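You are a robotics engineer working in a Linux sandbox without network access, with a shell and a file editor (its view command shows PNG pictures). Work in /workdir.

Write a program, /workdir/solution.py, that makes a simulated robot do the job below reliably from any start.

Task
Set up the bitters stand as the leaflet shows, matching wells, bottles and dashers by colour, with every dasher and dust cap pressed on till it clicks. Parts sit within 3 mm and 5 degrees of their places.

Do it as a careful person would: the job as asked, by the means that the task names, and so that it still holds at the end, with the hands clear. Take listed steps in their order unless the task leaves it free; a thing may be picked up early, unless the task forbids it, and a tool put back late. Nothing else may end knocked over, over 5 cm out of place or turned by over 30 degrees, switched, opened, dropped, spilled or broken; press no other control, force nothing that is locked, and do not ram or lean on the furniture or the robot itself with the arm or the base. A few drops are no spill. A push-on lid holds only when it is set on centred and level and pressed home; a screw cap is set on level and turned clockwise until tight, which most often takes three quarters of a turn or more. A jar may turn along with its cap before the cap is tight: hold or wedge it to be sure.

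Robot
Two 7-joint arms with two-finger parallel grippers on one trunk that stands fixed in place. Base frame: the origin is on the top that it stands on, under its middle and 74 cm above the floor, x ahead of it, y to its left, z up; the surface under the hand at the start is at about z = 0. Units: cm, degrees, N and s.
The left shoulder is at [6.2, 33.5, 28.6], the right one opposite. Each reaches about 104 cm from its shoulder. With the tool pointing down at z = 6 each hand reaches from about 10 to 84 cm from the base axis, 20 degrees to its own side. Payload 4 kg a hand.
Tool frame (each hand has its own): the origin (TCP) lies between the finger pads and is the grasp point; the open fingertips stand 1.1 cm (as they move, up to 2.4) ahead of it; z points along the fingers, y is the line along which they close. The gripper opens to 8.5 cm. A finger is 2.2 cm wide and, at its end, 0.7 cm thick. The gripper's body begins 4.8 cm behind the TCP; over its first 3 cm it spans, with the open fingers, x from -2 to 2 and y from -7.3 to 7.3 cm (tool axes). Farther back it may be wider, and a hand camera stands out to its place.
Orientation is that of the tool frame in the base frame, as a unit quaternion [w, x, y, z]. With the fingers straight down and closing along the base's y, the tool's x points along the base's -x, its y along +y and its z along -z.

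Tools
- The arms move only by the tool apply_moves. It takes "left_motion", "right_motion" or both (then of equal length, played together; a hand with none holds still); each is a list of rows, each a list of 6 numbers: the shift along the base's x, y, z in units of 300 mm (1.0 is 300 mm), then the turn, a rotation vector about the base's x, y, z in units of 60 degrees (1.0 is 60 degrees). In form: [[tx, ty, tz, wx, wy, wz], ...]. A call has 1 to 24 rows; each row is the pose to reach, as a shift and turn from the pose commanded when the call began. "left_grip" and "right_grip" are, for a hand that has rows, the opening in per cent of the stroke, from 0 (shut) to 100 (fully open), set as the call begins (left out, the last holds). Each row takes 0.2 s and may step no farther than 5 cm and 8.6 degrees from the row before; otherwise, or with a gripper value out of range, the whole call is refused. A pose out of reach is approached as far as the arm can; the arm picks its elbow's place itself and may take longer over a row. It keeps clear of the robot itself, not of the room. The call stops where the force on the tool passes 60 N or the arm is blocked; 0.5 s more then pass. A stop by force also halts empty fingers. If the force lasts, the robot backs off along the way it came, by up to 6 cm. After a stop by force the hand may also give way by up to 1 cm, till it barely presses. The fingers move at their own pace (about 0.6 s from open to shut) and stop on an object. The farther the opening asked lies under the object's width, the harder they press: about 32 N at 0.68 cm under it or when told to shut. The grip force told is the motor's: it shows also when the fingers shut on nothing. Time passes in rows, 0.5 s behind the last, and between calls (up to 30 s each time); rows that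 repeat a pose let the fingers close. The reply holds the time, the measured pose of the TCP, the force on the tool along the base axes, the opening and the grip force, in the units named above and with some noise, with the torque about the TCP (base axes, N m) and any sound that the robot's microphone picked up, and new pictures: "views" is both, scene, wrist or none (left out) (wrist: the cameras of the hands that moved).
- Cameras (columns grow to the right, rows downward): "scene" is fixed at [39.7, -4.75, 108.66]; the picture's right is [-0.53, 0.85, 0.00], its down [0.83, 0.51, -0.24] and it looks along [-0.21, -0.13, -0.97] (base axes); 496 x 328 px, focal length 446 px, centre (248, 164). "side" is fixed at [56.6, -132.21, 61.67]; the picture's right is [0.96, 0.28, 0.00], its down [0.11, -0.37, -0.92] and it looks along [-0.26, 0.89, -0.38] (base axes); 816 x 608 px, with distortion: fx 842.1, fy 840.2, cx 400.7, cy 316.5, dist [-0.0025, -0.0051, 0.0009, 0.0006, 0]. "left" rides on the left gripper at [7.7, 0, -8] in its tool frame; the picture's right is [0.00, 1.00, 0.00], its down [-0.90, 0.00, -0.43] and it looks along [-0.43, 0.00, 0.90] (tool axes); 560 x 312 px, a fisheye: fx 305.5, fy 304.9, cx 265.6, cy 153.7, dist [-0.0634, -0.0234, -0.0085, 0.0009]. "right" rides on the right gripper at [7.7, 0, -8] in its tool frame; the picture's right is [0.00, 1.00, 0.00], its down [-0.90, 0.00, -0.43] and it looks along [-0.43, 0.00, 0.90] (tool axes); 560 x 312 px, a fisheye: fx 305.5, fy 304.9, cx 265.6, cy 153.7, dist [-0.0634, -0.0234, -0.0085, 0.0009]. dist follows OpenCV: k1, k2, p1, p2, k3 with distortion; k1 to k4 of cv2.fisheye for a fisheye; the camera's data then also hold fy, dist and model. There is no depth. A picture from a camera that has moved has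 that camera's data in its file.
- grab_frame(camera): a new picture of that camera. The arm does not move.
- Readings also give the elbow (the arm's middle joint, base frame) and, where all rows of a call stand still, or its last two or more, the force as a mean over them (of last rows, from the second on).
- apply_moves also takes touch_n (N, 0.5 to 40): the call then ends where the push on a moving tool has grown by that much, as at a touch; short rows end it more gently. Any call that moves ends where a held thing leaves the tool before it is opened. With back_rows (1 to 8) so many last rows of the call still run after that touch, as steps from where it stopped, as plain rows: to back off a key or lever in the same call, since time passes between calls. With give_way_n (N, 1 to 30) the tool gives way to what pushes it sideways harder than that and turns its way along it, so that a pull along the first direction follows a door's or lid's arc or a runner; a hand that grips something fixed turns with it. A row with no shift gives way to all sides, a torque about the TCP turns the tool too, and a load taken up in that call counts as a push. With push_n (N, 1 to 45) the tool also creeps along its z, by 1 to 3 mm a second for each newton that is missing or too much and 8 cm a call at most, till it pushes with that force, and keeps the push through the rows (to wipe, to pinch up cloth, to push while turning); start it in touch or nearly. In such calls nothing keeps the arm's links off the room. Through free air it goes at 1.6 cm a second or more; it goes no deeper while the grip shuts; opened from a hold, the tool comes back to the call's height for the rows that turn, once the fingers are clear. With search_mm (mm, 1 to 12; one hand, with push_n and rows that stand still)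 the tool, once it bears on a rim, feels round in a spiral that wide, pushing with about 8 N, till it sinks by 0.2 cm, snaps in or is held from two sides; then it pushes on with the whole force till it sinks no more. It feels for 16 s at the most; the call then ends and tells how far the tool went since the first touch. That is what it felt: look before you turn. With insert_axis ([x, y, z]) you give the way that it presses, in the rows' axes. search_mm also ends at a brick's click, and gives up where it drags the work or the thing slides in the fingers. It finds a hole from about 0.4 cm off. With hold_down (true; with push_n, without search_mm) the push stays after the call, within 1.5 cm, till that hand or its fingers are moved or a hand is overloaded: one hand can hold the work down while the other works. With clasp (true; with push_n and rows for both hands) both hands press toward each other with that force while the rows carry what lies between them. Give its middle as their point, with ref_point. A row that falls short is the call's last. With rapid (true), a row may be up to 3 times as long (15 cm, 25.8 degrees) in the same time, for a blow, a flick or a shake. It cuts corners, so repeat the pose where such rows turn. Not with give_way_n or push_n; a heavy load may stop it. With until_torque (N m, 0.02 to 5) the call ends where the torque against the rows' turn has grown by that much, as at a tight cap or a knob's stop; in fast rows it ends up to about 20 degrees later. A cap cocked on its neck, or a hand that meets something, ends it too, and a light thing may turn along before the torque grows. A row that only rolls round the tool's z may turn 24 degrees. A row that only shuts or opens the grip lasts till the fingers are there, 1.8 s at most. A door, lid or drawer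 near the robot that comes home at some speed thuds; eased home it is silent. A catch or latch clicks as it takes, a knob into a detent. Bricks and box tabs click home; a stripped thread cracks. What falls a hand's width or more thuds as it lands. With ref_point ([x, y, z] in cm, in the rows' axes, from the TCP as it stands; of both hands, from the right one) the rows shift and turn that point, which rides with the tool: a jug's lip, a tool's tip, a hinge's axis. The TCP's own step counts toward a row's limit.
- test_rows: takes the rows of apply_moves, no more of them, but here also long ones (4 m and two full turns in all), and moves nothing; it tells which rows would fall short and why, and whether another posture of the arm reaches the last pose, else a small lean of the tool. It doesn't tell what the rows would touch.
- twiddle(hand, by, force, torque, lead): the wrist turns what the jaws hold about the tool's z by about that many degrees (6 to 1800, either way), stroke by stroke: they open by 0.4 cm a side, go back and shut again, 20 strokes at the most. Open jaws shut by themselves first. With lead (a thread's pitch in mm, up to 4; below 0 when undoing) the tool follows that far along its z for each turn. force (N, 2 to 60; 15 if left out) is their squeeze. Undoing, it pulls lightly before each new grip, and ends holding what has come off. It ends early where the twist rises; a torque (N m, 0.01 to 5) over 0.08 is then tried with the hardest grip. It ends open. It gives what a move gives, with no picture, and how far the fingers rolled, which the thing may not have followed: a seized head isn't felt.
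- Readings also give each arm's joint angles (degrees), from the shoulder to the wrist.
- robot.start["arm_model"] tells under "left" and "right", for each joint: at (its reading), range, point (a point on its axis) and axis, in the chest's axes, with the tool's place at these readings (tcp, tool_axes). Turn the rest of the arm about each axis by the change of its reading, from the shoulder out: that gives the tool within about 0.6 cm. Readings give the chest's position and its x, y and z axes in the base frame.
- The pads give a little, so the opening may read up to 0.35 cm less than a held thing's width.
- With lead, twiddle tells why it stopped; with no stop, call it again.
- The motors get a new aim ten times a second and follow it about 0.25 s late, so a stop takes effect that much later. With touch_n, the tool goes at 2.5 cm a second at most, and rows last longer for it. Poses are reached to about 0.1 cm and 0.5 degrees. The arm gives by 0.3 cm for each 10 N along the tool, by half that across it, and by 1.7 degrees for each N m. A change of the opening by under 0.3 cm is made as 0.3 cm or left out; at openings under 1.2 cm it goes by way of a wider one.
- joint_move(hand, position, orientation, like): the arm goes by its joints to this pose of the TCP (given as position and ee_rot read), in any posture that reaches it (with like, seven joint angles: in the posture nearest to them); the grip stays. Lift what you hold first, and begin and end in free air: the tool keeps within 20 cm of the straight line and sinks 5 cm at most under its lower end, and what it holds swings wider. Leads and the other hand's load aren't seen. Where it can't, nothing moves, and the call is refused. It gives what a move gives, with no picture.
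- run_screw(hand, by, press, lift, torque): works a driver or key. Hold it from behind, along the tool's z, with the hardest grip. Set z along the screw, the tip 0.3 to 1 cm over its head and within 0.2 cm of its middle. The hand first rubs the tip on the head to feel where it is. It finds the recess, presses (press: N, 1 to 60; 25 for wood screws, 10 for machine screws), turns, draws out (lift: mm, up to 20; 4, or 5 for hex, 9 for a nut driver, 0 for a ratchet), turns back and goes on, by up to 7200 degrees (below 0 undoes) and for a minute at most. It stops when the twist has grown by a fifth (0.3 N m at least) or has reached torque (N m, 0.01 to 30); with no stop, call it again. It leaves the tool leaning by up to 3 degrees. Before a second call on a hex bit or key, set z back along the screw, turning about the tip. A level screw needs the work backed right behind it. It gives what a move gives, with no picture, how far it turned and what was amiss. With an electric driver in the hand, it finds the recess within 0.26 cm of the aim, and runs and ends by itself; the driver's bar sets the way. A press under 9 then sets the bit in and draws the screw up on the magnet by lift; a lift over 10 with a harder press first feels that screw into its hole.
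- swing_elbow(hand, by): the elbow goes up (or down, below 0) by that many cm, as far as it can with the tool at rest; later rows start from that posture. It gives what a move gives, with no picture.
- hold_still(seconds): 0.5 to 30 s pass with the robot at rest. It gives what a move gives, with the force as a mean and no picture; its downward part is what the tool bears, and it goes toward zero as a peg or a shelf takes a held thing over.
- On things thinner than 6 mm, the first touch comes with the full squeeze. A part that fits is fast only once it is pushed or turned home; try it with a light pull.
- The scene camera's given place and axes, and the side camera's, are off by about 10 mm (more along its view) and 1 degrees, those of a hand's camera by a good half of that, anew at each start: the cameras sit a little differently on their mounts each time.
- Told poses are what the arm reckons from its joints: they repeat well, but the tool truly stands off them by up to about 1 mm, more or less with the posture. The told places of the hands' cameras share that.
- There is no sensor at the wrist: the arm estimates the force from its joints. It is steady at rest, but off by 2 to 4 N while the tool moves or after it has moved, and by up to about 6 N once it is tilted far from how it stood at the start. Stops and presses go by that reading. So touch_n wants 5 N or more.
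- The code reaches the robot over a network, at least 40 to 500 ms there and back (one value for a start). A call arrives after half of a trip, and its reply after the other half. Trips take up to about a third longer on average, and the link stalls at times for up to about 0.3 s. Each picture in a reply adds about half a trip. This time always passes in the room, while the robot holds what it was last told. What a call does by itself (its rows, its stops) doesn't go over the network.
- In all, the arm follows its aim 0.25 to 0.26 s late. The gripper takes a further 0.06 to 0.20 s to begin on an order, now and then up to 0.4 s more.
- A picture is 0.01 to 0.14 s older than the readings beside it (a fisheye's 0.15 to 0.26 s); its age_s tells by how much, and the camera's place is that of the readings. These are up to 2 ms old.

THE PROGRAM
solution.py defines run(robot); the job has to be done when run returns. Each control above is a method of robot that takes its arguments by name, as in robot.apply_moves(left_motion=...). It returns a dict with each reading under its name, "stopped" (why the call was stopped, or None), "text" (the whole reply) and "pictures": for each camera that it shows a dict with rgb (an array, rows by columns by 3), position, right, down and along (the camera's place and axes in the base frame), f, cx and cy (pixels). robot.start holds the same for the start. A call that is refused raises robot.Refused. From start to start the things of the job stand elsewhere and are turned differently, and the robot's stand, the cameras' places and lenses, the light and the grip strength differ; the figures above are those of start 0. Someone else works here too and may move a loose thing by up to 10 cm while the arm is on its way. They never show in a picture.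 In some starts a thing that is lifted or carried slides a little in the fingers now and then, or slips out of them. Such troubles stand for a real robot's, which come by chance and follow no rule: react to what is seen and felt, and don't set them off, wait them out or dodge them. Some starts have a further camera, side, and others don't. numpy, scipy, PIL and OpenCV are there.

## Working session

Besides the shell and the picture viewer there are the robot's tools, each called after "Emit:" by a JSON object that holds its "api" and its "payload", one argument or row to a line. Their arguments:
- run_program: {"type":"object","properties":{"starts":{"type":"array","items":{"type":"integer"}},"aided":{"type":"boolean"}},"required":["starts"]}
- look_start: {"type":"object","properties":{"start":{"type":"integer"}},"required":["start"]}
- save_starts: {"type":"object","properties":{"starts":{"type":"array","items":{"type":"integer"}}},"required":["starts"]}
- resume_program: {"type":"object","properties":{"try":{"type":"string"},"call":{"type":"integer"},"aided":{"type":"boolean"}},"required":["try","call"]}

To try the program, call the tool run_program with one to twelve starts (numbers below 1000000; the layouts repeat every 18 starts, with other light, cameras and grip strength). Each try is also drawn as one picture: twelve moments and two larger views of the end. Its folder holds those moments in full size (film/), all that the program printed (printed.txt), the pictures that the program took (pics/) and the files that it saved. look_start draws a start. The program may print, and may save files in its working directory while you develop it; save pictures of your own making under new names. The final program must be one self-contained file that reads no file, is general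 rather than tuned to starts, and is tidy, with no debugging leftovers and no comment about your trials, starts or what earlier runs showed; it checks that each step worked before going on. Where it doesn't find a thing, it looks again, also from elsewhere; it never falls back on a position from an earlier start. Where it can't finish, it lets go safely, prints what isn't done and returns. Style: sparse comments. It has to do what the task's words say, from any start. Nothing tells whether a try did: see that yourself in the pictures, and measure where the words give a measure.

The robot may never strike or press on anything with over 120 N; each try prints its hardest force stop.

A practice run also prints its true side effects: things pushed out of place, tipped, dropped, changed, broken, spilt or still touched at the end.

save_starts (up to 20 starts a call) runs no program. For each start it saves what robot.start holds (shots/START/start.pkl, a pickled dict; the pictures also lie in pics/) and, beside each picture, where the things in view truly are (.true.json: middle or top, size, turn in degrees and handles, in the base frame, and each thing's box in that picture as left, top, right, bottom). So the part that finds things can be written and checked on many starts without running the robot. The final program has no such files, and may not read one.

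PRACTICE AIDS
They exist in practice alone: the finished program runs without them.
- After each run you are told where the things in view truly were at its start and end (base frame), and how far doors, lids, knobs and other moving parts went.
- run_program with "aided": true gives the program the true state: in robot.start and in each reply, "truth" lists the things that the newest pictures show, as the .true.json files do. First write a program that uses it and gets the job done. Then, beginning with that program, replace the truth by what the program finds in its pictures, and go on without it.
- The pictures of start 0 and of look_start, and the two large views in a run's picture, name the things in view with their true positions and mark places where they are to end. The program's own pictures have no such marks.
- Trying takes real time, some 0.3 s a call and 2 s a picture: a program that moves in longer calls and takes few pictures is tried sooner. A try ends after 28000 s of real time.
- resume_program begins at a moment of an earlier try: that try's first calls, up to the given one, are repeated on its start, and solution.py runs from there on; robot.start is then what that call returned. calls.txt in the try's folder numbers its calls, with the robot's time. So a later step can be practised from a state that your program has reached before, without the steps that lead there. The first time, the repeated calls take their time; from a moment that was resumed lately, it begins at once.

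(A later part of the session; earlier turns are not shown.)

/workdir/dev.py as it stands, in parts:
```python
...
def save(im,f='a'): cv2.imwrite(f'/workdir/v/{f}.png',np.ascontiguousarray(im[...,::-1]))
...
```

View /workdir/runs/060_start273/film.png

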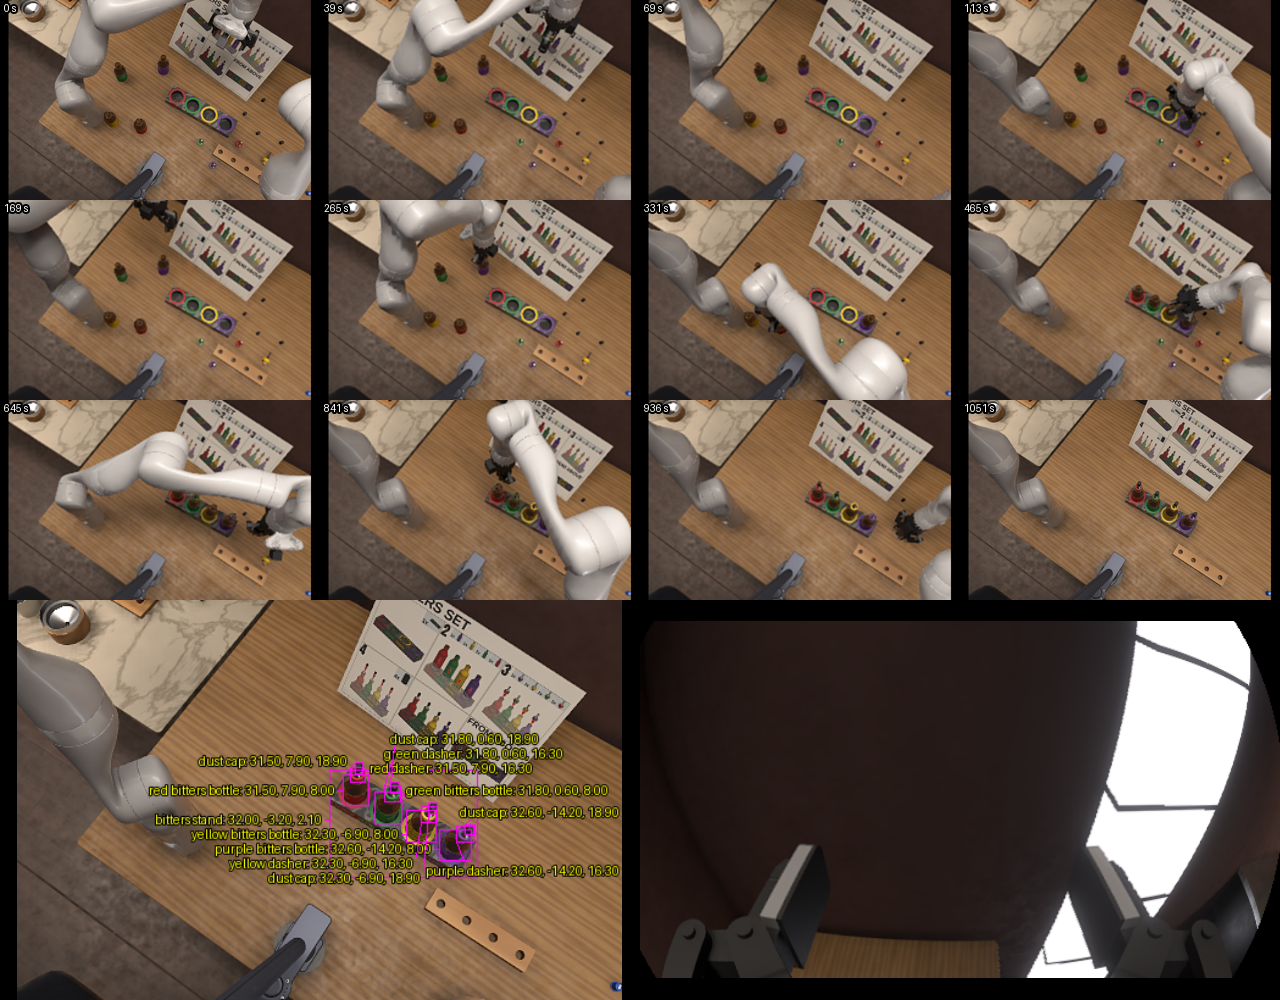

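Emit:
{"api": "run_program", "payload": {
  "starts": [268,269,275,276,278,279,280,281],
  "aided": false
}}

```text
start 268: the program ran to its end; ended at 754 s after 451 calls; force stops 0; side effects: none; picture: runs/061_start268/film.png
truly, at the start (base frame, cm): bitters stand middle [37.1, 2.7, 2.1], turned -74.0 degrees; red bitters bottle middle [10.3, 21.5, 6.8], turned 52.0 degrees; green bitters bottle middle [23.8, 28.1, 6.8], turned -8.0 degrees; yellow bitters bottle middle [29.0, 36.9, 6.8], turned -93.0 degrees; purple bitters bottle middle [17.3, 11.5, 6.8], turned -87.0 degrees; red dasher middle [22.3, -19.9, 3.6], turned 90.0 degrees; dust cap middle [33.0, -16.3, 1.1], turned 141.0 degrees; green dasher middle [25.6, 1.6, 3.0], turned -16.0 degrees; dust cap middle [26.0, -34.0, 1.1], turned -108.0 degrees; yellow dasher middle [13.3, -27.8, 3.0], turned -48.0 degrees; dust cap middle [37.7, -18.7, 1.1], turned -148.0 degrees; purple dasher middle [11.6, -1.8, 3.0], turned 140.0 degrees; dust cap middle [48.2, -28.9, 1.1], turned -163.0 degrees; leaflet middle [59.0, 0.0, 13.3], turned -90.0 degrees; drying block middle [22.3, -17.0, 1.0], turned -90.0 degrees; nozzle middle [36.3, -48.6, 2.5], turned 172.0 degrees
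truly, at the end (base frame, cm): bitters stand middle [37.1, 2.7, 2.1], turned -74.0 degrees; red bitters bottle middle [34.1, 13.5, 8.0], turned 51.0 degrees; green bitters bottle middle [36.1, 6.3, 8.0], turned -10.0 degrees; yellow bitters bottle middle [38.2, -0.8, 8.0], turned -92.0 degrees; purple bitters bottle middle [40.2, -7.9, 8.0], turned -88.0 degrees; red dasher middle [34.1, 13.5, 16.3], turned 89.0 degrees; dust cap middle [34.1, 13.5, 18.9], turned 142.0 degrees; green dasher middle [36.1, 6.3, 16.3], turned -15.0 degrees; dust cap middle [38.2, -0.8, 18.9], turned -108.0 degrees; yellow dasher middle [38.2, -0.8, 16.3], turned -78.0 degrees; dust cap middle [36.1, 6.3, 18.9], turned -148.0 degrees; purple dasher middle [40.2, -7.9, 16.3], turned 141.0 degrees; dust cap middle [40.2, -7.9, 18.9], turned -148.0 degrees

start 269: the program ran to its end; ended at 977 s after 616 calls; force stops 0; side effects: none; picture: runs/061_start269/film.png
truly, at the start (base frame, cm): bitters stand middle [47.4, 5.0, 2.1], turned 4.0 degrees; red bitters bottle middle [27.6, -24.6, 6.8], turned -80.0 degrees; green bitters bottle middle [11.4, 5.1, 6.8], turned 90.0 degrees; yellow bitters bottle middle [6.2, -15.6, 6.8], turned -166.0 degrees; purple bitters bottle middle [25.4, 9.7, 6.8], turned 126.0 degrees; red dasher middle [74.9, -4.7, 3.0], turned -14.0 degrees; dust cap middle [54.2, -2.6, 1.1], turned -120.0 degrees; green dasher middle [50.5, -2.6, 1.3], turned 2.0 degrees; dust cap middle [76.3, 0.5, 1.1], turned 148.0 degrees; yellow dasher middle [68.5, -9.3, 3.6], turned -173.0 degrees; dust cap middle [70.6, -2.9, 1.1], turned -76.0 degrees; purple dasher middle [56.0, -2.9, 1.3], turned -1.0 degrees; dust cap middle [71.8,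 9.1, 1.1], turned -129.0 degrees; leaflet middle [46.5, 28.0, 13.3], turned 0.0 degrees; drying block middle [59.9, -10.3, 1.0], turned 7.0 degrees
truly, at the end (base frame, cm): bitters stand middle [47.4, 5.0, 2.1], turned 4.0 degrees; red bitters bottle middle [36.4, 4.1, 8.0], turned -81.0 degrees; green bitters bottle middle [43.7, 4.7, 8.0], turned 90.0 degrees; yellow bitters bottle middle [51.2, 5.2, 8.0], turned -166.0 degrees; purple bitters bottle middle [58.5, 5.9, 8.0], turned 125.0 degrees; red dasher middle [36.4, 4.1, 16.3], turned -59.0 degrees; dust cap middle [36.4, 4.1, 18.9], turned -113.0 degrees; green dasher middle [43.7, 4.7, 16.3], turned -19.0 degrees; dust cap middle [58.5, 5.9, 18.9], turned 147.0 degrees; yellow dasher middle [51.2, 5.2, 16.3], turned -174.0 degrees; dust cap middle [43.7, 4.7, 18.9], turned -77.0 degrees; purple dasher middle [58.5, 5.9, 16.3], turned -3.0 degrees; dust cap middle [51.2, 5.2, 18.9], turned -129.0 degrees

start 275: the program ran to its end; ended at 977 s after 494 calls; force stops 0; side effects: none; picture: runs/061_start275/film.png
truly, at the start (base frame, cm): bitters stand middle [39.4, 5.3, 2.1], turned -88.0 degrees; red bitters bottle middle [15.6, 29.6, 6.8], turned -131.0 degrees; green bitters bottle middle [32.8, 44.6, 6.8], turned -107.0 degrees; yellow bitters bottle middle [24.2, 38.2, 6.8], turned -70.0 degrees; purple bitters bottle middle [27.2, 16.2, 6.8], turned 5.0 degrees; red dasher middle [12.4, -10.7, 3.0], turned 161.0 degrees; dust cap middle [40.9, -22.3, 1.1], turned 98.0 degrees; green dasher middle [29.2, -7.1, 3.0], turned 142.0 degrees; dust cap middle [30.1, -15.6, 1.1], turned 93.0 degrees; yellow dasher middle [13.4, -21.2, 3.0], turned -20.0 degrees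; dust cap middle [35.9, -21.6, 1.1], turned -171.0 degrees; purple dasher middle [30.6, -0.1, 3.0], turned -82.0 degrees; dust cap middle [48.1, -20.5, 1.1], turned 171.0 degrees; leaflet middle [59.3, 8.4, 13.3], turned -85.0 degrees; nozzle middle [36.3, -48.6, 2.5], turned 172.0 degrees; nozzle rest middle [36.3, -49.5, 0.7], turned -90.0 degrees
truly, at the end (base frame, cm): bitters stand middle [39.4, 5.3, 2.1], turned -88.0 degrees; red bitters bottle middle [39.1, 16.3, 8.0], turned -115.0 degrees; green bitters bottle middle [39.3, 9.0, 8.0], turned -107.0 degrees; yellow bitters bottle middle [39.6, 1.5, 8.0], turned -102.0 degrees; purple bitters bottle middle [39.7, -5.8, 8.0], turned 9.0 degrees; red dasher middle [39.1, 16.3, 16.3], turned 162.0 degrees; dust cap middle [39.6, 1.5, 18.9], turned 98.0 degrees; green dasher middle [39.3, 9.0, 16.3], turned 142.0 degrees; dust cap middle [39.1, 16.3, 18.9], turned 95.0 degrees; yellow dasher middle [39.6, 1.5, 16.3], turned -20.0 degrees; dust cap middle [39.3, 9.0, 18.9], turned -171.0 degrees; purple dasher middle [39.7, -5.8, 16.3], turned -54.0 degrees; dust cap middle [39.7, -5.8, 18.9], turned 174.0 degrees
Setback: the black dust cap is not between the fingers.

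start 276: the program ran to its end; ended at 824 s after 454 calls; force stops 0; side effects: none; picture: runs/061_start276/film.png
truly, at the start (base frame, cm): bitters stand middle [36.7, 9.8, 2.1], turned -89.0 degrees; red bitters bottle middle [22.9, 29.0, 6.8], turned -174.0 degrees; green bitters bottle middle [43.9, 35.9, 6.8], turned -38.0 degrees; yellow bitters bottle middle [15.9, 34.2, 6.8], turned 12.0 degrees; purple bitters bottle middle [33.1, 35.8, 6.8], turned 9.0 degrees; red dasher middle [35.3, -21.7, 3.0], turned 126.0 degrees; dust cap middle [31.6, -10.9, 1.1], turned -12.0 degrees; green dasher middle [29.4, -3.1, 3.0], turned 11.0 degrees; dust cap middle [27.5, -18.8, 1.1], turned 60.0 degrees; yellow dasher middle [4.6, -15.5, 3.0], turned -152.0 degrees; dust cap middle [36.3, -14.6, 1.1], turned -168.0 degrees; purple dasher middle [8.8, -0.5, 3.0], turned -44.0 degrees; dust cap middle [44.6, -18.2, 1.1], turned -16.0 degrees; leaflet middle [53.8, 6.5, 13.3], turned -86.0 degrees; drying block middle [22.3, -12.0, 1.0], turned -90.0 degrees; nozzle middle [36.3, -43.6, 2.5], turned 172.0 degrees
truly, at the end (base frame, cm): bitters stand middle [36.7, 9.8, 2.1], turned -89.0 degrees; red bitters bottle middle [36.5, 20.9, 8.0], turned -174.0 degrees; green bitters bottle middle [36.7, 13.5, 8.0], turned -37.0 degrees; yellow bitters bottle middle [36.9, 6.1, 8.0], turned -16.0 degrees; purple bitters bottle middle [37.0, -1.3, 8.0], turned 9.0 degrees; red dasher middle [36.5, 20.9, 16.3], turned 126.0 degrees; dust cap middle [36.5, 20.9, 18.9], turned -13.0 degrees; green dasher middle [36.7, 13.5, 16.3], turned 11.0 degrees; dust cap middle [36.9, 6.1, 18.9], turned 64.0 degrees; yellow dasher middle [36.9, 6.1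, 16.3], turned -151.0 degrees; dust cap middle [36.7, 13.5, 18.9], turned -161.0 degrees; purple dasher middle [37.0, -1.3, 16.3], turned -44.0 degrees; dust cap middle [37.0, -1.3, 18.9], turned -17.0 degrees

start 278: the program ran to its end; ended at 874 s after 467 calls; force stops 0; side effects: none; picture: runs/061_start278/film.png
truly, at the start (base frame, cm): bitters stand middle [36.4, -9.4, 2.1], turned -102.0 degrees; red bitters bottle middle [18.0, 12.1, 6.8], turned 101.0 degrees; green bitters bottle middle [33.4, 29.5, 6.8], turned -2.0 degrees; yellow bitters bottle middle [18.2, 35.0, 6.8], turned -16.0 degrees; purple bitters bottle middle [34.4, 17.0, 6.8], turned 136.0 degrees; red dasher middle [18.4, -26.3, 3.0], turned -15.0 degrees; dust cap middle [36.5, -27.6, 1.1], turned -44.0 degrees; green dasher middle [25.0, -3.9, 3.0], turned 141.0 degrees; dust cap middle [37.8, -38.3, 1.1], turned -34.0 degrees; yellow dasher middle [28.3, -46.4, 1.3], turned -163.0 degrees; dust cap middle [42.0, -28.9, 1.1], turned 108.0 degrees; purple dasher middle [22.5, -15.0, 3.0], turned 16.0 degrees; dust cap middle [45.3, -32.9, 1.1], turned -133.0 degrees; leaflet middle [61.3, -7.9, 13.3], turned -92.0 degrees; drying block middle [24.1, -30.1, 1.0], turned -91.0 degrees; nozzle middle [36.3, -58.6, 2.5], turned 172.0 degrees
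truly, at the end (base frame, cm): bitters stand middle [36.4, -9.4, 2.1], turned -102.0 degrees; red bitters bottle middle [38.8, 1.4, 8.0], turned 101.0 degrees; green bitters bottle middle [37.2, -5.7, 8.0], turned -2.0 degrees; yellow bitters bottle middle [35.7, -12.9, 8.0], turned 45.0 degrees; purple bitters bottle middle [34.0, -20.3, 8.0], turned 121.0 degrees; red dasher middle [38.8, 1.4, 16.3], turned -1.0 degrees; dust cap middle [34.0, -20.3, 18.9], turned -14.0 degrees; green dasher middle [37.2, -5.7, 16.3], turned 142.0 degrees; dust cap middle [35.7, -12.9, 18.9], turned -35.0 degrees; yellow dasher middle [35.7, -12.9, 16.3], turned 86.0 degrees; dust cap middle [37.2, -5.7, 18.9], turned 109.0 degrees; purple dasher middle [34.0, -20.3, 16.3], turned 16.0 degrees; dust cap middle [38.8, 1.4, 18.9], turned -133.0 degrees

start 279: the program ran to its end; ended at 733 s after 437 calls; force stops 0; side effects: none; picture: runs/061_start279/film.png
truly, at the start (base frame, cm): bitters stand middle [42.2, 11.5, 2.1], turned 85.0 degrees; red bitters bottle middle [35.0, 39.2, 6.8], turned -104.0 degrees; green bitters bottle middle [32.2, 47.8, 6.8], turned 88.0 degrees; yellow bitters bottle middle [19.4, 51.0, 6.8], turned -134.0 degrees; purple bitters bottle middle [20.2, 21.3, 6.8], turned -5.0 degrees; red dasher middle [11.8, -2.7, 3.0], turned -1.0 degrees; dust cap middle [31.8, -4.9, 1.1], turned 161.0 degrees; green dasher middle [27.3, 17.1, 3.0], turned -117.0 degrees; dust cap middle [32.8, -19.7, 1.1], turned 58.0 degrees; yellow dasher middle [38.2, -12.3, 3.0], turned -106.0 degrees; dust cap middle [46.1, -8.9, 1.1], turned -153.0 degrees; purple dasher middle [20.4, 5.4, 3.0], turned -124.0 degrees; dust cap middle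 [45.0, -18.9, 1.1], turned 32.0 degrees; leaflet middle [60.1, 13.9, 13.3], turned -89.0 degrees; drying block middle [22.3, -12.0, 1.0], turned -90.0 degrees; nozzle middle [36.3, -43.6, 2.5], turned 172.0 degrees
truly, at the end (base frame, cm): bitters stand middle [42.2, 11.5, 2.1], turned 85.0 degrees; red bitters bottle middle [41.1, 0.5, 8.0], turned -118.0 degrees; green bitters bottle middle [41.9, 7.8, 8.0], turned 88.0 degrees; yellow bitters bottle middle [42.6, 15.1, 8.0], turned -134.0 degrees; purple bitters bottle middle [43.3, 22.5, 8.0], turned 10.0 degrees; red dasher middle [41.1, 0.5, 16.3], turned -10.0 degrees; dust cap middle [42.6, 15.1, 18.9], turned 160.0 degrees; green dasher middle [41.9, 7.8, 16.3], turned -137.0 degrees; dust cap middle [41.1, 0.5, 18.9], turned 56.0 degrees; yellow dasher middle [42.6, 15.1, 16.3], turned -106.0 degrees; dust cap middle [43.3, 22.5, 18.9], turned -146.0 degrees; purple dasher middle [43.3, 22.5, 16.3], turned -123.0 degrees; dust cap middle [41.9, 7.8, 18.9], turned 31.0 degrees

start 280: the program ran to its end; ended at 800 s after 509 calls; force stops 0; side effects: none; picture: runs/061_start280/film.png
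truly, at the start (base frame, cm): bitters stand middle [41.2, 7.2, 2.1], turned -8.0 degrees; red bitters bottle middle [26.0, -12.1, 6.8], turned 8.0 degrees; green bitters bottle middle [12.8, -8.4, 6.8], turned -126.0 degrees; yellow bitters bottle middle [8.0, -16.7, 6.8], turned 73.0 degrees; purple bitters bottle middle [15.3, -0.1, 6.8], turned 12.0 degrees; red dasher middle [50.2, -5.4, 3.6], turned 178.0 degrees; dust cap middle [57.5, -10.6, 1.1], turned -100.0 degrees; green dasher middle [55.1, -15.1, 3.0], turned 94.0 degrees; dust cap middle [63.7, -0.7, 1.1], turned 155.0 degrees; yellow dasher middle [64.2, -8.7, 3.0], turned 72.0 degrees; dust cap middle [67.7, 10.6, 1.1], turned -14.0 degrees; purple dasher middle [43.2, -14.7, 1.4], turned 2.0 degrees; dust cap middle [71.2, 19.2, 1.1], turned 106.0 degrees; leaflet middle [42.2, 28.0, 13.3], turned 11.0 degrees; drying block middle [47.3, -5.3, 1.0], turned -2.0 degrees
truly, at the end (base frame, cm): bitters stand middle [41.2, 7.2, 2.1], turned -8.0 degrees; red bitters bottle middle [30.3, 8.8, 8.0], turned 8.0 degrees; green bitters bottle middle [37.6, 7.7, 8.0], turned -141.0 degrees; yellow bitters bottle middle [45.0, 6.6, 8.0], turned 73.0 degrees; purple bitters bottle middle [52.3, 5.7, 8.0], turned 12.0 degrees; red dasher middle [30.3, 8.8, 16.3], turned 177.0 degrees; dust cap middle [30.3, 8.8, 18.9], turned -101.0 degrees; green dasher middle [37.6, 7.7, 16.3], turned 94.0 degrees; dust cap middle [37.6, 7.7, 18.9], turned 155.0 degrees; yellow dasher middle [45.0, 6.6, 16.3], turned 43.0 degrees; dust cap middle [45.0, 6.6, 18.9], turned 1.0 degrees; purple dasher middle [52.3, 5.7, 16.3], turned 146.0 degrees; dust cap middle [52.3, 5.7, 18.9], turned 105.0 degrees

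start 281: the program ran to its end; ended at 718 s after 455 calls; force stops 0; side effects: none; picture: runs/061_start281/film.png
truly, at the start (base frame, cm): bitters stand middle [33.7, -9.8, 2.1], turned -98.0 degrees; red bitters bottle middle [13.3, 3.8, 6.8], turned 23.0 degrees; green bitters bottle middle [29.7, 21.5, 6.8], turned 0.0 degrees; yellow bitters bottle middle [17.1, 31.0, 6.8], turned 131.0 degrees; purple bitters bottle middle [21.1, 3.5, 6.8], turned 12.0 degrees; red dasher middle [4.5, -18.5, 3.0], turned -101.0 degrees; dust cap middle [23.7, -16.7, 1.1], turned -3.0 degrees; green dasher middle [23.8, -11.9, 3.0], turned -39.0 degrees; dust cap middle [24.0, -31.1, 1.1], turned -27.0 degrees; yellow dasher middle [22.1, -44.3, 3.0], turned -137.0 degrees; dust cap middle [31.8, -32.0, 1.1], turned 170.0 degrees; purple dasher middle [16.0, -24.6, 3.6], turned 87.0 degrees; dust cap middle [42.3, -42.6, 1.1], turned 56.0 degrees; leaflet middle [55.6, -0.3, 13.3], turned -92.0 degrees; nozzle middle [31.3, -58.6, 2.5], turned 172.0 degrees; nozzle rest middle [31.3, -59.5, 0.7], turned -90.0 degrees
truly, at the end (base frame, cm): bitters stand middle [33.7, -9.8, 2.1], turned -98.0 degrees; red bitters bottle middle [35.0, 1.2, 8.0], turned 23.0 degrees; green bitters bottle middle [34.1, -6.3, 8.0], turned 14.0 degrees; yellow bitters bottle middle [33.1, -13.5, 8.0], turned -169.0 degrees; purple bitters bottle middle [32.3, -20.9, 8.0], turned 12.0 degrees; red dasher middle [35.0, 1.2, 16.3], turned -101.0 degrees; dust cap middle [35.0, 1.2, 18.9], turned -3.0 degrees; green dasher middle [34.1, -6.3, 16.3], turned -39.0 degrees; dust cap middle [34.1, -6.3, 18.9], turned 3.0 degrees; yellow dasher middle [33.1, -13.5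, 16.3], turned -137.0 degrees; dust cap middle [33.1, -13.5, 18.9], turned 171.0 degrees; purple dasher middle [32.3, -20.9, 16.3], turned 117.0 degrees; dust cap middle [32.3, -20.9, 18.9], turned 71.0 degrees
```

```bash
cd /workdir && sed -n 1440,1962p solution.py
```

```text
    def __init__(self, robot, room):
        self.robot, self.room = robot, room

    def look(self, arm):
        return Picture(arm, self.robot.grab_frame(camera=arm.name)["pictures"][arm.name])

    def find_fixtures(self, pictures):
        """Tells whether the stand and the leaflet are known now."""
        room = self.room
        room.veil(pictures)
        room.stand = find_stand(pictures)
        room.leaflet = None if room.stand is None else find_leaflet(pictures, room.stand)
        if room.leaflet is not None:
            room.wall = find_wall(pictures, room.leaflet)
            room.settle_arms()
        return room.leaflet is not None

    def track_stand(self, pictures, guess=None, arm=None):
        """Bring the stand's place up to date; tells whether it is about where it was thought to be."""
        room = self.room
        room.veil(pictures, stand=False)
        stand, agreement = fit_stand(pictures, room.stand if guess is None else guess, arm)
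        if agreement and agreement > 0.5:
            room.stand = stand
            for (kind, colour), part in room.home.items():
                if length((part.foot - room.well(colour))[:2]) > 0.4:
                    part.foot = room.seat(kind, colour)
        return agreement is None or agreement > 0.5

    def score(self, pictures, part):
        self.room.veil(pictures, [part])
        return likeness(pictures, part, part.foot[None], part.axis[None])[0]

    def shows(self, pictures, part):
        """Whether a part is in its seat; None if that is out of view."""
        score = self.score(pictures, part)
        agreement = fit_part(pictures, part, [0.15, 0.15, 0.08])[1]
        return score + agreement > part.kind.match if agreement else None

    def check_stand(self, pictures):
        """Bring the record of what sits on the stand in line with the pictures; tells whether it was right."""
        room, before = self.room, dict(self.room.home)
        for colour in COLOURS:
            for part in room.stack(colour)[::-1]:
                if self.shows(pictures, part) in (True, None):
                    break
                room.parts.remove(room.home.pop((part.kind, colour)))
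            for kind in KINDS[len(room.stack(colour)):]:
                part = Part(kind, "black" if kind is CAP else colour, room.seat(kind, colour))
                if not self.shows(pictures, part):
                    break
                room.parts.append(part)
                room.home[kind, colour] = part
        return room.home == before

    def take_stock(self, pictures, leniency=0.0):
        """Find all parts afresh; tells whether none is missing."""
        room = self.room
        room.parts, block, room.block = list(room.home.values()), room.block, None
        if not self.track_stand(pictures):
            room.parts = []
            room.veil(pictures, stand=False)
            self.track_stand(pictures, find_stand(pictures))
            room.parts = list(room.home.values())
        self.check_stand(pictures)
        for kind in (BOTTLE, DASHER):
            balls = room.veil(pictures)
            for colour in room.wanting(kind):
                room.parts += find_parts(pictures, kind, colour, balls, room.stand, block, leniency)
        room.veil(pictures)
        dashers = [part for part in room.loose(DASHER) if part.upright]
        found = find_block(pictures, [part for part in dashers if part.in_block])
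        room.block = block = block if found is None else found
        for part in dashers if found is not None else ():
            in_hole = gap_to_holes(block, part.foot) < (1.5 if part.foot[2] < 1.5 else 0.4)
            if in_hole and part.foot[2] < STAND[2] - 1 or part.foot[2] < 1.5:
                part.foot[2] = DASHER.rests[int(in_hole)]
                room.veil(pictures, [part])
                part.foot = fit_part(pictures, part, [0.3, 0.3, 0.01])[0].foot
        balls = room.veil(pictures)
        room.parts += find_parts(pictures, CAP, "black", balls, room.stand, block, leniency, len(room.wanting(CAP)))
        room.bare, room.clutter = survey_table(pictures, room.veil(pictures))
        return len(room.parts) == len(KINDS) * len(COLOURS)

    def track(self, pictures, part, reach=0.0, swing=0):
        """Bring a part's place up to date; tells whether it is still about there."""
        swing *= part.lying
        guesses = [(part, self.score(pictures, part))]
        guesses += [settle(pictures, part.turned(angle), reach) for angle in range(-swing, swing + 1, 10) if reach]
        doubt = [0.3, 0.3, 0.06] if reach else [0.15, 0.15, 0.08]
        fits = [(guess, score, *fit_part(pictures, guess, doubt, UP, min(swing, 6))) for guess, score in guesses]
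        guess, score, fitted, agreement = max(fits, key=lambda fit: fit[1] + 3 * fit[3])
        if score + agreement < (0.72 if reach else 0.55):
            return False
        found = fitted if agreement > 0.3 else guess
        part.foot, part.axis = found.foot, found.axis
        return True

    def check_posture(self, picture, cap):
        """From afar, a lying cap is much like a standing one; tells whether a near look bears the record out."""
        found = postures([picture], CAP, cap.colour, cap.centre * [1, 1, 0], self.room.veil([picture], [cap]))
        best, merit = max(found, key=lambda match: match[1] + 0.15 * (match[0].lying == cap.lying), default=(cap, 0))
        if merit < CAP.least or best.lying == cap.lying:
            return True
        cap.foot, cap.axis = best.foot, best.axis
        return False

    def check_load(self, picture):
        """Bring the place of a part in the fingers up to date; it may have slid down there."""
        arm, part = picture.arm, picture.arm.carried()
        picture.cover(np.zeros((0, 4)))
        fits = [fit_part([picture], replace(part, foot=part.foot - slide * UP), [0.08, 0.08, 0.15 if slide else 0.08])
                for slide in np.arange(0, part.kind.slide, 0.3)]
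        found, agreement = max(fits, key=lambda fit: fit[1] + 0.13 * (fit is fits[0]))
        load = in_hand(found, arm.tcp, arm.axes)
        if agreement > 0.3:
            arm.load = load

    def is_bare(self, picture, spot):
        picture.cover(np.vstack([self.room.veil([]), picture.load * [1, 1, 1, 1.3]]))
        index, seen = picture.locate(spot + grid(np.arange(-3, 3.1, 0.5), np.arange(-3, 3.1, 0.5), [0]))
        return (picture.maps["brown"][index][seen] < 0.2).sum() < 0.3 * seen.sum() + 5


class Job:
    def __init__(self, robot):
        self.arms = [Arm(robot, name) for name in ("left", "right")]
        self.room = Room(self.arms)
        self.eyes, self.planner = Eyes(robot, self.room), Planner(self.room)
        self.busy = None  # the arm at work; the other one is in its berth
        self.calibrated = False
        self.rounds = 0

    def travel(self, arm, goal, floor=19.0, opening=None):
        width = arm.opening if opening is None else opening
        for leg in Router(self.room, arm, goal, width).legs(floor):
            if np.ptp(leg, axis=0).max() > 0.02:
                arm.follow(between(leg, 3.2 if arm.load else 4.4), grip=opening)
                opening = None
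        if opening is not None:
            arm.grip(opening)

    def park(self, arm):
        if length(self.room.berths[arm][:3] - arm.pose[:3]) > 5:
            with contextlib.suppress(NoWay):
                self.travel(arm, self.room.berths[arm])

    def use(self, arm):
        self.park(self.arms[arm is self.arms[0]])
        self.busy = arm

    def views(self, arm, poses):
        """Pictures from those of some poses that the arm can get to."""
        pictures = []
        for pose in poses:
            pose = arm.lifted(arm.unwound(pose))
            if arm.slack(pose) > 0 and self.room.gaps(arm, pose[None], self.room.obstacles(arm), STROKE)[0] > 1.5:
                self.use(arm)
                with contextlib.suppress(NoWay):
                    self.travel(arm, pose, opening=STROKE)
                    pictures.append(self.eyes.look(arm))
        return pictures

    def first_look(self):
        """Turn each hand round above the table, to find the stand and the leaflet."""
        pictures = [self.eyes.look(arm) for arm in self.arms]
        for arm in self.arms:
            arm.move(arm.lifted(shifted(arm.pose, [-6 * (0 < self.rounds < 3), 0, 0]), 37))
            arm.untangle()
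        for tilt, turns in ((0, [45, 135, 225, 315]), (15, [90, 180, 270])):
            for arm in self.arms:
                azimuth = arm.azimuth(arm.pose)
                for turn in turns[::1 if arm.pose[3] - azimuth < 180 else -1]:
                    with contextlib.suppress(NoWay):
                        arm.move(np.r_[arm.pose[:3], azimuth + turn, tilt])
                    pictures.append(self.eyes.look(arm))
                arm.gain = wood_gain([p.data["rgb"] for p in pictures if p.arm is arm])
            if self.eyes.find_fixtures(pictures):
                return pictures
        self.rounds += 1
        raise Trouble("the stand and its leaflet are not to be seen")

    def over_stand(self, arm, shots):
        stand = self.room.stand
        azimuth = bearing(np.r_[stand[:2], 0] - arm.shoulder)
        return [np.r_[placed(stand, [[along, 0, height]])[0], azimuth + turn, 0] for along, height, turn in shots]

    def over_table(self, arm, spread=(1, 1)):
        """Poses that show the arm's side of the table, other ones each time."""
        side = np.sign(arm.shoulder[1])
        shift = [5 * np.sin(self.rounds * 2.0), 8 * np.sin(self.rounds * 1.3), 0, 50 * self.rounds, 0]
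        poses = np.array([(52, 20, 36, 200, 0), (38, 24, 34, 180, 0), (38, 28, 32, 270, 0), (28, 6, 30, 120, 0)])
        return (poses + shift) * [spread[0], spread[1] * side, 1, side, 1]

    def calibrate(self, pictures):
        """Fit each hand's camera to the stand's rings, seen from all round."""
        shots = [(0, 24, 40), (5, 18, 110), (-5, 24, 180), (-5, 18, 250), (5, 24, 320)]
        for arm in self.arms[::-1]:
            pictures += self.views(arm, [*self.over_table(arm), *self.over_stand(arm, shots)])
            if not self.eyes.track_stand([p for p in pictures if p.arm is arm], arm=arm):
                raise Trouble(f"the {arm.name} camera cannot be fitted to the stand")
        self.room.tall = find_tall_things(pictures, self.room.veil(pictures))
        self.calibrated = True
        return pictures

    def survey(self, pictures):
        """Look round, farther afield each time, till all parts are found."""
        for spread in ((1, 1), (1.2, 1.9), (0.6, 0.5)):
            if pictures and self.eyes.take_stock(pictures):
                return
            self.rounds += 1
            for arm in sorted(self.arms, key=lambda arm: arm is not self.busy):
                over_stand = self.over_stand(arm, [(0, 27, 90 + 70 * self.rounds)])
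                pictures += self.views(arm, [*self.over_table(arm, spread), *over_stand])
        self.eyes.take_stock(pictures, leniency=0.12)

    def approach(self, grasps):
        """Go to the start of the first of some grasps that the arm has a way to."""
        for grasp in grasps[:30:5]:
            self.planner.tried.append(grasp)
            self.use(grasp.arm)
            with contextlib.suppress(NoWay):
                self.travel(grasp.arm, grasp.start, opening=grasp.opening)
                if grasp.arm.can_follow(between([grasp.start, drawn_back(grasp.pose, 6), grasp.pose], 3.0)):
                    return grasp
        raise Trouble(f"there is no way to the {grasps[0].part}")

    def pick(self, grasps):
        """Take a part up; gives the arm that has it."""
        grasp = self.approach(grasps)
        arm, part = grasp.arm, grasp.part
        pictures = [self.eyes.look(arm)]
        if part.kind is CAP and not self.eyes.check_posture(pictures[0], part):
            raise Rethink
        if not self.eyes.track(pictures, part, 0.9, 40):
            raise Trouble(f"the {part} is no longer where it was")
        if abs(grasp.aim()[3] - grasp.pose[3]) > 12:
            raise Rethink
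        above = 0.7 * (part.balls()[:, 2].max() - grasp.aim()[2]) + 4.5
        arm.move(drawn_back(grasp.aim(), max(above, 3)))
        if arm.lower(grasp.aim(), 9, 0.45):
            raise Trouble(f"the fingers met something on their way to the {part}")
        pictures.append(self.eyes.look(arm))
        if not self.eyes.track(pictures, part, 0.9):
            raise Trouble(f"the {part} is not between the fingers")
        if part.kind is CAP and is_reversed(*pictures, part):
            part.foot, part.axis = part.at(CAP.height), -part.axis
            arm.move(drawn_back(arm.pose, 5), 1.5)
            raise Rethink
        if abs(grasp.aim() - arm.pose)[:3].max() > 0.08:
            arm.move(grasp.aim(), 0.3)
        load = in_hand(part, arm.tcp, arm.axes)
        arm.grip(0, pressing=True)
        if arm.opening < SHUT or abs(arm.opening - load.width) > 0.25 and not grasp.rough:
            arm.grip(grasp.opening, pressing=True)
            raise Trouble(f"the fingers did not close on the {part}")
        arm.load = load if load.endwise else centred(load, grasp.hold)
        self.room.parts.remove(part)
        arm.move(shifted(arm.pose, (2.5 + part.kind.entry * self.room.over_stand(part)) * UP), 1.0)
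        return arm

    def carry(self, arm, poses, rise):
        """Bring the load over the first of some poses that the arm has a way to."""
        for pose in poses[:12:2]:
            with contextlib.suppress(NoWay):
                self.travel(arm, shifted(pose, rise * UP), floor=0)
                if arm.can_follow(between([arm.pose, pose], 3.0)):
                    return pose
        raise NoWay(f"there is no way to carry the {arm.load}")

    def release(self, arm):
        """Open the fingers and lift them off the part."""
        part, width, arm.load = arm.carried(), arm.opening, None
        self.room.parts.append(part)
        arm.grip(width + 1.6, pressing=True)
        if width > 2 * BOTTLE.radius - 0.5:
            arm.move(drawn_back(arm.pose, 6), 1.5)
        arm.move(shifted(arm.pose, (6 if part.kind is DASHER else 4) * UP), 1.5)
        return part

    def set_down(self, arm, spot, yaw=None):
        """Stand the load on a spot, or lay it there with the tool at a yaw."""
        lying = yaw is not None
        poses = self.planner.placing(arm, arm.load, spot, lying=lying)[0]
        if lying:
            poses = poses[np.argsort(abs((poses[:, 3] - yaw + 180) % 360 - 180))]
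        yaw = self.carry(arm, poses, 3)[3]
        picture = self.eyes.look(arm)
        self.eyes.check_load(picture)
        if not self.eyes.is_bare(picture, spot):
            raise NoWay(f"the spot for the {arm.load} is not free")
        pose = set_poses(arm.load, spot, yaw, lying)[0]
        arm.move(shifted(pose, 1.2 * UP), 1.0)
        if not any(arm.lower(shifted(pose, -depth * UP), 5, 0.08) for depth in (1, 2.5, 4)):
            raise Trouble(f"the {arm.load} did not come to rest")
        arm.move(shifted(arm.pose, 0.02 * UP), pressing=True)
        part = self.release(arm)
        part.axis = unit(part.axis * [1, 1, 0]) if lying else UP
        part.foot[2] = part.kind.radius * lying

    def put_away(self, arm):
        """Set the load down wherever there is room."""
        ways = [None, arm.pose[3]] if abs(upright_tilt(arm.load)) < MOST_TILT else [arm.pose[3]]
        for yaw, spot in itertools.product(ways, itertools.islice(self.planner.free_spots(arm.tcp), 8)):
            with contextlib.suppress(NoWay):
                return self.set_down(arm, spot, yaw)
        raise Trouble(f"there is no room for the {arm.load}")

    def target(self, pictures, kind, colour):
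        """Where a part's foot is to go, from a look at what takes it."""
        under = self.room.stack(colour)[-1:]
        if not any(self.eyes.track(pictures, part) for part in under) and not self.eyes.track_stand(pictures):
            raise Trouble("the stand is no longer where it was")
        return np.r_[under[0].foot[:2], kind.seat] if under else self.room.seat(kind, colour)

    def insert(self, arm, colour):
        """Bring the load to its seat, press it home and let go."""
        room, kind = self.room, arm.load.kind
        poses = self.planner.placing(arm, arm.load, room.seat(kind, colour), room.stack(colour))[0]
        yaw = self.carry(arm, poses, kind.entry + 5.5)[3]
        if arm.opening < kind.width - 0.25:
            raise Trouble(f"the {arm.load} has shifted in the fingers")
        pictures = []
        for rise in (0.9, 0.6):
            pictures.append(self.eyes.look(arm))
            self.eyes.check_load(pictures[-1])
            pose = set_poses(arm.load, self.target(pictures, kind, colour), yaw)[0]
            arm.move(shifted(pose, (kind.entry + rise) * UP), 1.5)
        room.pressed.discard((kind, colour))
        arm.clicks = 0
        short = self.feel_in(arm, pose)
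        if kind is not BOTTLE and short < 0.85 and self.press(arm, (20, 23, 26)):
            room.pressed.add((kind, colour))
        elif short > (kind.entry - 0.55 if kind is BOTTLE else 0.4):
            arm.move(shifted(pose, (kind.entry + 2) * UP), 1.0)
            raise Trouble(f"the {arm.load} did not go in")
        arm.move(shifted(arm.pose, 0.025 * max(arm.push(), 0) * UP), pressing=True)
        room.home[kind, colour] = part = self.release(arm)
        part.foot[2], part.axis = kind.seat, UP
        if not self.eyes.track([self.eyes.look(arm)], part):
            raise Trouble(f"the {part} does not show in its seat")

    def feel_in(self, arm, pose):
        """Lower the load into its seat, trying round about where it lands on the rim; tells how far short it stays."""
        kind = arm.load.kind
        rings = [r * 1.3 * kind.play * heading(pose[3] + np.arange(0, 360, 60 / r)) for r in (1, 2, 3)]
        for hop in np.vstack([0 * UP, *rings]):
            aim = shifted(pose, hop)
            if hop.any():
                arm.move(shifted(arm.pose, 0.35 * UP), pressing=True)
                arm.move(np.r_[aim[:2], arm.pose[2:]])
            touched = arm.lower(shifted(aim, -1.2 * UP), 6, 0.11)
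            if not touched:
                break
            if arm.tcp[2] - pose[2] < kind.entry - 0.55:
                return arm.tcp[2] - pose[2]
        return np.inf

    def press(self, arm, forces):
        """Push down with one force after the other, till it clicks; tells whether it did."""
        for force in forces:
            if not arm.clicks:
                start = np.r_[arm.pose[:2], arm.aim[2], arm.pose[3:]]
                goal = shifted(start, -(0.08 + 0.035 * max(force - arm.push(), 0)) * UP)
                arm.follow(np.linspace(start, goal, 6)[1:], pressing=True)
        return arm.clicks > 0

    def press_home(self, seat):
        """Press on the top of a part that sits loose in its seat, with the shut fingertips."""
        part = self.room.home[seat]
        below_tips = replace(part, foot=(FINGERTIP + part.kind.height) * UP, axis=-UP)
        for arm in sorted(self.arms, key=lambda arm: arm is not self.busy):
            for pose in self.planner.placing(arm, below_tips, part.foot, self.room.stack(seat[1]))[0][:1]:
                self.use(arm)
                self.travel(arm, shifted(pose, 4 * UP), opening=3.0)
                self.eyes.track([self.eyes.look(arm)], part)
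                pose[:2] = part.foot[:2]
                arm.move(shifted(pose, 2.0 * UP), 0.5, grip=0)
                arm.clicks = 0
                seated = arm.lower(shifted(pose, -0.6 * UP), 7, 0.12) and arm.tcp[2] < pose[2] + 0.9
                clicked = seated and self.press(arm, (22, 28, 34))
                arm.move(shifted(pose, 3 * UP), 1.0)
                if not seated:
                    raise Trouble(f"the {part} is not in its seat")
                if not clicked:
                    print(f"The {part} was pressed firmly, but no click was heard.")
                return self.room.pressed.add(seat)
        raise Trouble(f"the {part} is out of reach")

    def shift(self, part, wanted):
        """Move a part to a free spot, if there is a way to."""
        for grasp, spot, yaw in self.planner.shift(part, wanted):
            self.set_down(self.pick([grasp]), spot, yaw)
            return True
        return False

    def push_clear(self, part):
        """Slide a part out of a place that is too tight to take it in, if there is a way to."""
        for arm, first, last in self.planner.pushes(part)[:18:3]:
            self.use(arm)
            with contextlib.suppress(NoWay):
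                self.travel(arm, drawn_back(first, 12), opening=0)
                if arm.can_follow(between([arm.pose, first, last], 3.0)):
                    break
        else:
            return False
        if arm.lower(first, 9, 0.45):
            raise Trouble(f"the fingers met something on their way to the {part}")
        arm.lower(last, 10, 0.45)
        arm.sync()
        back = shifted(arm.pose, unit(first - last)[:3])
        arm.follow(between([arm.pose, back, drawn_back(back, 12)], 1.5))
        self.survey([])
        return True

    def free(self, part):
        """Get a part out of a tight place, if need be after taking bare bottles out of the stand."""
        room, planner = self.room, self.planner
        bare = [stack[0] for stack in map(room.stack, COLOURS) if len(stack) == 1]
        bare.sort(key=lambda bottle: -length(bottle.centre - part.centre))
        while not (self.push_clear(part) or self.shift(part, bool)):
            if not bare or not planner.can_free(part, bare):
                return False
            bottle = room.home.pop((BOTTLE, bare.pop().colour))
            if not self.shift(bottle, lambda out: self.fittings(out, out.colour) and planner.can_free(part, bare)):
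                return False
        return True

    def fittings(self, part, colour):
        return self.planner.fittings(part, self.room.seat(part.kind, colour), self.room.stack(colour), self.busy)

    def step(self, kind):
        """Fit one part of a kind, or else make way for that."""
        room = self.room
        parts = list(filter(room.over_stand, room.loose(kind))) or room.loose(kind)
        pairs = [(part, room.wanting(kind)[0] if kind is CAP else part.colour) for part in parts]
        if not pairs:
            raise Trouble(f"a {kind.name} is missing")
        ways = [(grasps, colour) for part, colour in pairs if (grasps := self.fittings(part, colour))]
        if ways:
            grasps, colour = max(ways, key=lambda way: way[0][0].merit)
            if grasps[0].merit > 5 or len(ways) == len(pairs):
                return self.insert(self.pick(grasps), colour)
        for part, colour in pairs:
            if self.shift(part, lambda moved: self.fittings(moved, colour)):
                return
        for other in room.loose():
            if any(0 < length(other.centre - part.centre) < 12 for part, _ in pairs) and self.shift(other, bool):
                return
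        if not any(map(self.free, parts)):
            raise Trouble(f"no {kind.name} is within reach")

    def recover(self):
        """Put down what is in the fingers and take the hands up."""
        for arm in self.arms:
            arm.reply = arm.robot.hold_still(seconds=1)
            arm.sync()
            arm.lift_elbow()
            if arm.load and arm.opening > SHUT:
                self.put_away(arm)
            arm.load = None
            if arm.pose[2] < 19:
                arm.move(drawn_back(arm.pose, 5), 1.5, pressing=True)

    def prepare(self):
        if self.calibrated:
            self.recover()
        self.survey([] if self.calibrated else self.calibrate(self.first_look()))

    def assemble(self):
        room, idle, fitted = self.room, 0, 0
        while room.unpressed() or any(map(room.wanting, KINDS)):
            fitted = max(fitted, len(room.home))
            if room.unpressed():
                self.press_home(room.unpressed()[0])
            else:
                with contextlib.suppress(Rethink):
                    self.step(next(filter(room.wanting, KINDS)))
            idle = 0 if len(room.home) > fitted else idle + 1
            if idle > MOST_SHIFTS:
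                raise Trouble("moving the parts about does not help")
        pictures = self.views(self.busy, self.over_stand(self.busy, [(0, 30, 90), (0, 30, 180), (0, 30, 270)]))
        if pictures and not (self.eyes.track_stand(pictures) and self.eyes.check_stand(pictures)):
            raise Trouble("the stand does not look as it should")

    def work(self):
        setbacks = most = 0
        while setbacks < MOST_SETBACKS:
            try:
                self.prepare()
                return self.assemble()
            except Trouble as trouble:
                print(f"Setback: {trouble}.")
                setbacks = 1 if len(self.room.home) > most else setbacks + 1
                most = max(most, len(self.room.home))
                for arm in self.arms:
                    arm.sync()

    def finish(self):
        """Let go, get the hands clear and tell what is left to do."""
        for arm in self.arms if self.calibrated else ():
            with contextlib.suppress(Trouble):
                if arm.load:
                    self.recover()
            with contextlib.suppress(Trouble):
                if arm.load:
                    arm.lower(np.r_[arm.pose[:2], FINGERTIP, arm.pose[3:]], 6, 0.4)
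                    self.release(arm)
                self.park(arm)
        for kind in KINDS:
            for colour in self.room.wanting(kind):
                print(f"Not done: the {kind.name} for the {colour} well.")
        for kind, colour in self.room.unpressed():
            print(f"Not done: the {kind.name} on the {colour} bottle is not pressed home.")


def run(robot):
    job = Job(robot)
    try:
        job.work()
    finally:
        job.finish()
```

```bash
cd /workdir; ls runs/061_start275; ls runs/061_start275/pics | wc -l; ls runs/061_start275/pics | grep png | tail -50 | tr '\n' ' '; grep -n "hold_still" runs/061_start275/calls.txt | head; grep -c . runs/061_start275/calls.txt; sed -n 1,3p runs/061_start275/calls.txt | cut -c1-200
```

```text
calls.txt
film
film.png
pics
printed.txt
solution.py
214
286_left.png 289_left.png 296_left.png 299_left.png 307_left.png 311_left.png 315_left.png 322_left.png 324_left.png 334_left.png 342_left.png 346_left.png 353_left.png 355_left.png 365_left.png 371_left.png 374_left.png 381_left.png 384_left.png 393_left.png 399_left.png 403_left.png 410_left.png 412_left.png 420_left.png 427_left.png 430_left.png 437_left.png 439_left.png 449_left.png 455_left.png 458_left.png 470_left.png 473_left.png 476_left.png 479_left.png 482_left.png 492_right.png 495_right.png 498_right.png 501_right.png 504_right.png 510_right.png 513_right.png 521_right.png 523_right.png 532_right.png 535_right.png 538_right.png 542_right.png 410:410 806.8 s hold_still
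412:412 811.1 s hold_still
494
1 0.2 s grab_frame
2 0.8 s grab_frame
3 3.2 s apply_moves
```

```bash
cd /workdir && sed -n 396,414p runs/061_start275/calls.txt | cut -c1-160; ls runs/061_start275/pics | grep png | tr '\n' ' ' | cut -c1-3000
```

```text
396 783.6 s apply_moves
397 784.9 s apply_moves
398 787.2 s apply_moves
399 789.4 s apply_moves
400 789.8 s grab_frame
401 792.5 s test_rows
402 793.8 s apply_moves
403 796.3 s apply_moves
404 797.8 s apply_moves
405 798.2 s test_rows
406 798.6 s grab_frame
407 801.5 s apply_moves
408 804.2 s apply_moves
409 804.6 s grab_frame
410 806.8 s hold_still
411 809.2 s apply_moves
412 811.1 s hold_still
413 812.9 s swing_elbow
414 813.3 s test_rows
000_left.png 000_right.png 000_scene.png 000_side.png 001_left.png 002_right.png 008_left.png 013_left.png 018_left.png 023_left.png 027_right.png 033_right.png 038_right.png 043_right.png 051_right.png 055_right.png 059_right.png 064_right.png 068_right.png 074_right.png 080_right.png 086_right.png 092_right.png 103_left.png 106_left.png 110_left.png 113_left.png 118_left.png 122_left.png 127_left.png 132_left.png 137_left.png 142_left.png 145_left.png 154_left.png 157_left.png 165_left.png 170_left.png 174_left.png 183_left.png 185_left.png 193_left.png 198_left.png 202_left.png 210_left.png 213_left.png 220_left.png 226_left.png 229_left.png 237_left.png 239_left.png 247_left.png 252_left.png 255_left.png 263_left.png 265_left.png 278_left.png 286_left.png 289_left.png 296_left.png 299_left.png 307_left.png 311_left.png 315_left.png 322_left.png 324_left.png 334_left.png 342_left.png 346_left.png 353_left.png 355_left.png 365_left.png 371_left.png 374_left.png 381_left.png 384_left.png 393_left.png 399_left.png 403_left.png 410_left.png 412_left.png 420_left.png 427_left.png 430_left.png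 437_left.png 439_left.png 449_left.png 455_left.png 458_left.png 470_left.png 473_left.png 476_left.png 479_left.png 482_left.png 492_right.png 495_right.png 498_right.png 501_right.png 504_right.png 510_right.png 513_right.png 521_right.png 523_right.png 532_right.png 535_right.png 538_right.png 542_right.png 
```

```bash
cd /workdir && cat > /tmp/v275.py <<'EOF'
from PIL import Image
ims=[Image.open(f'/workdir/runs/061_start275/pics/{n}_left.png') for n in (449,455,458,470)]
w,h=ims[0].size
o=Image.new('RGB',(2*w,2*h))
for i,im in enumerate(ims): o.paste(im,((i%2)*w,(i//2)*h))
o.save('/workdir/v/s275.png')
EOF
./py /tmp/v275.py
```

```text
(no output)
```

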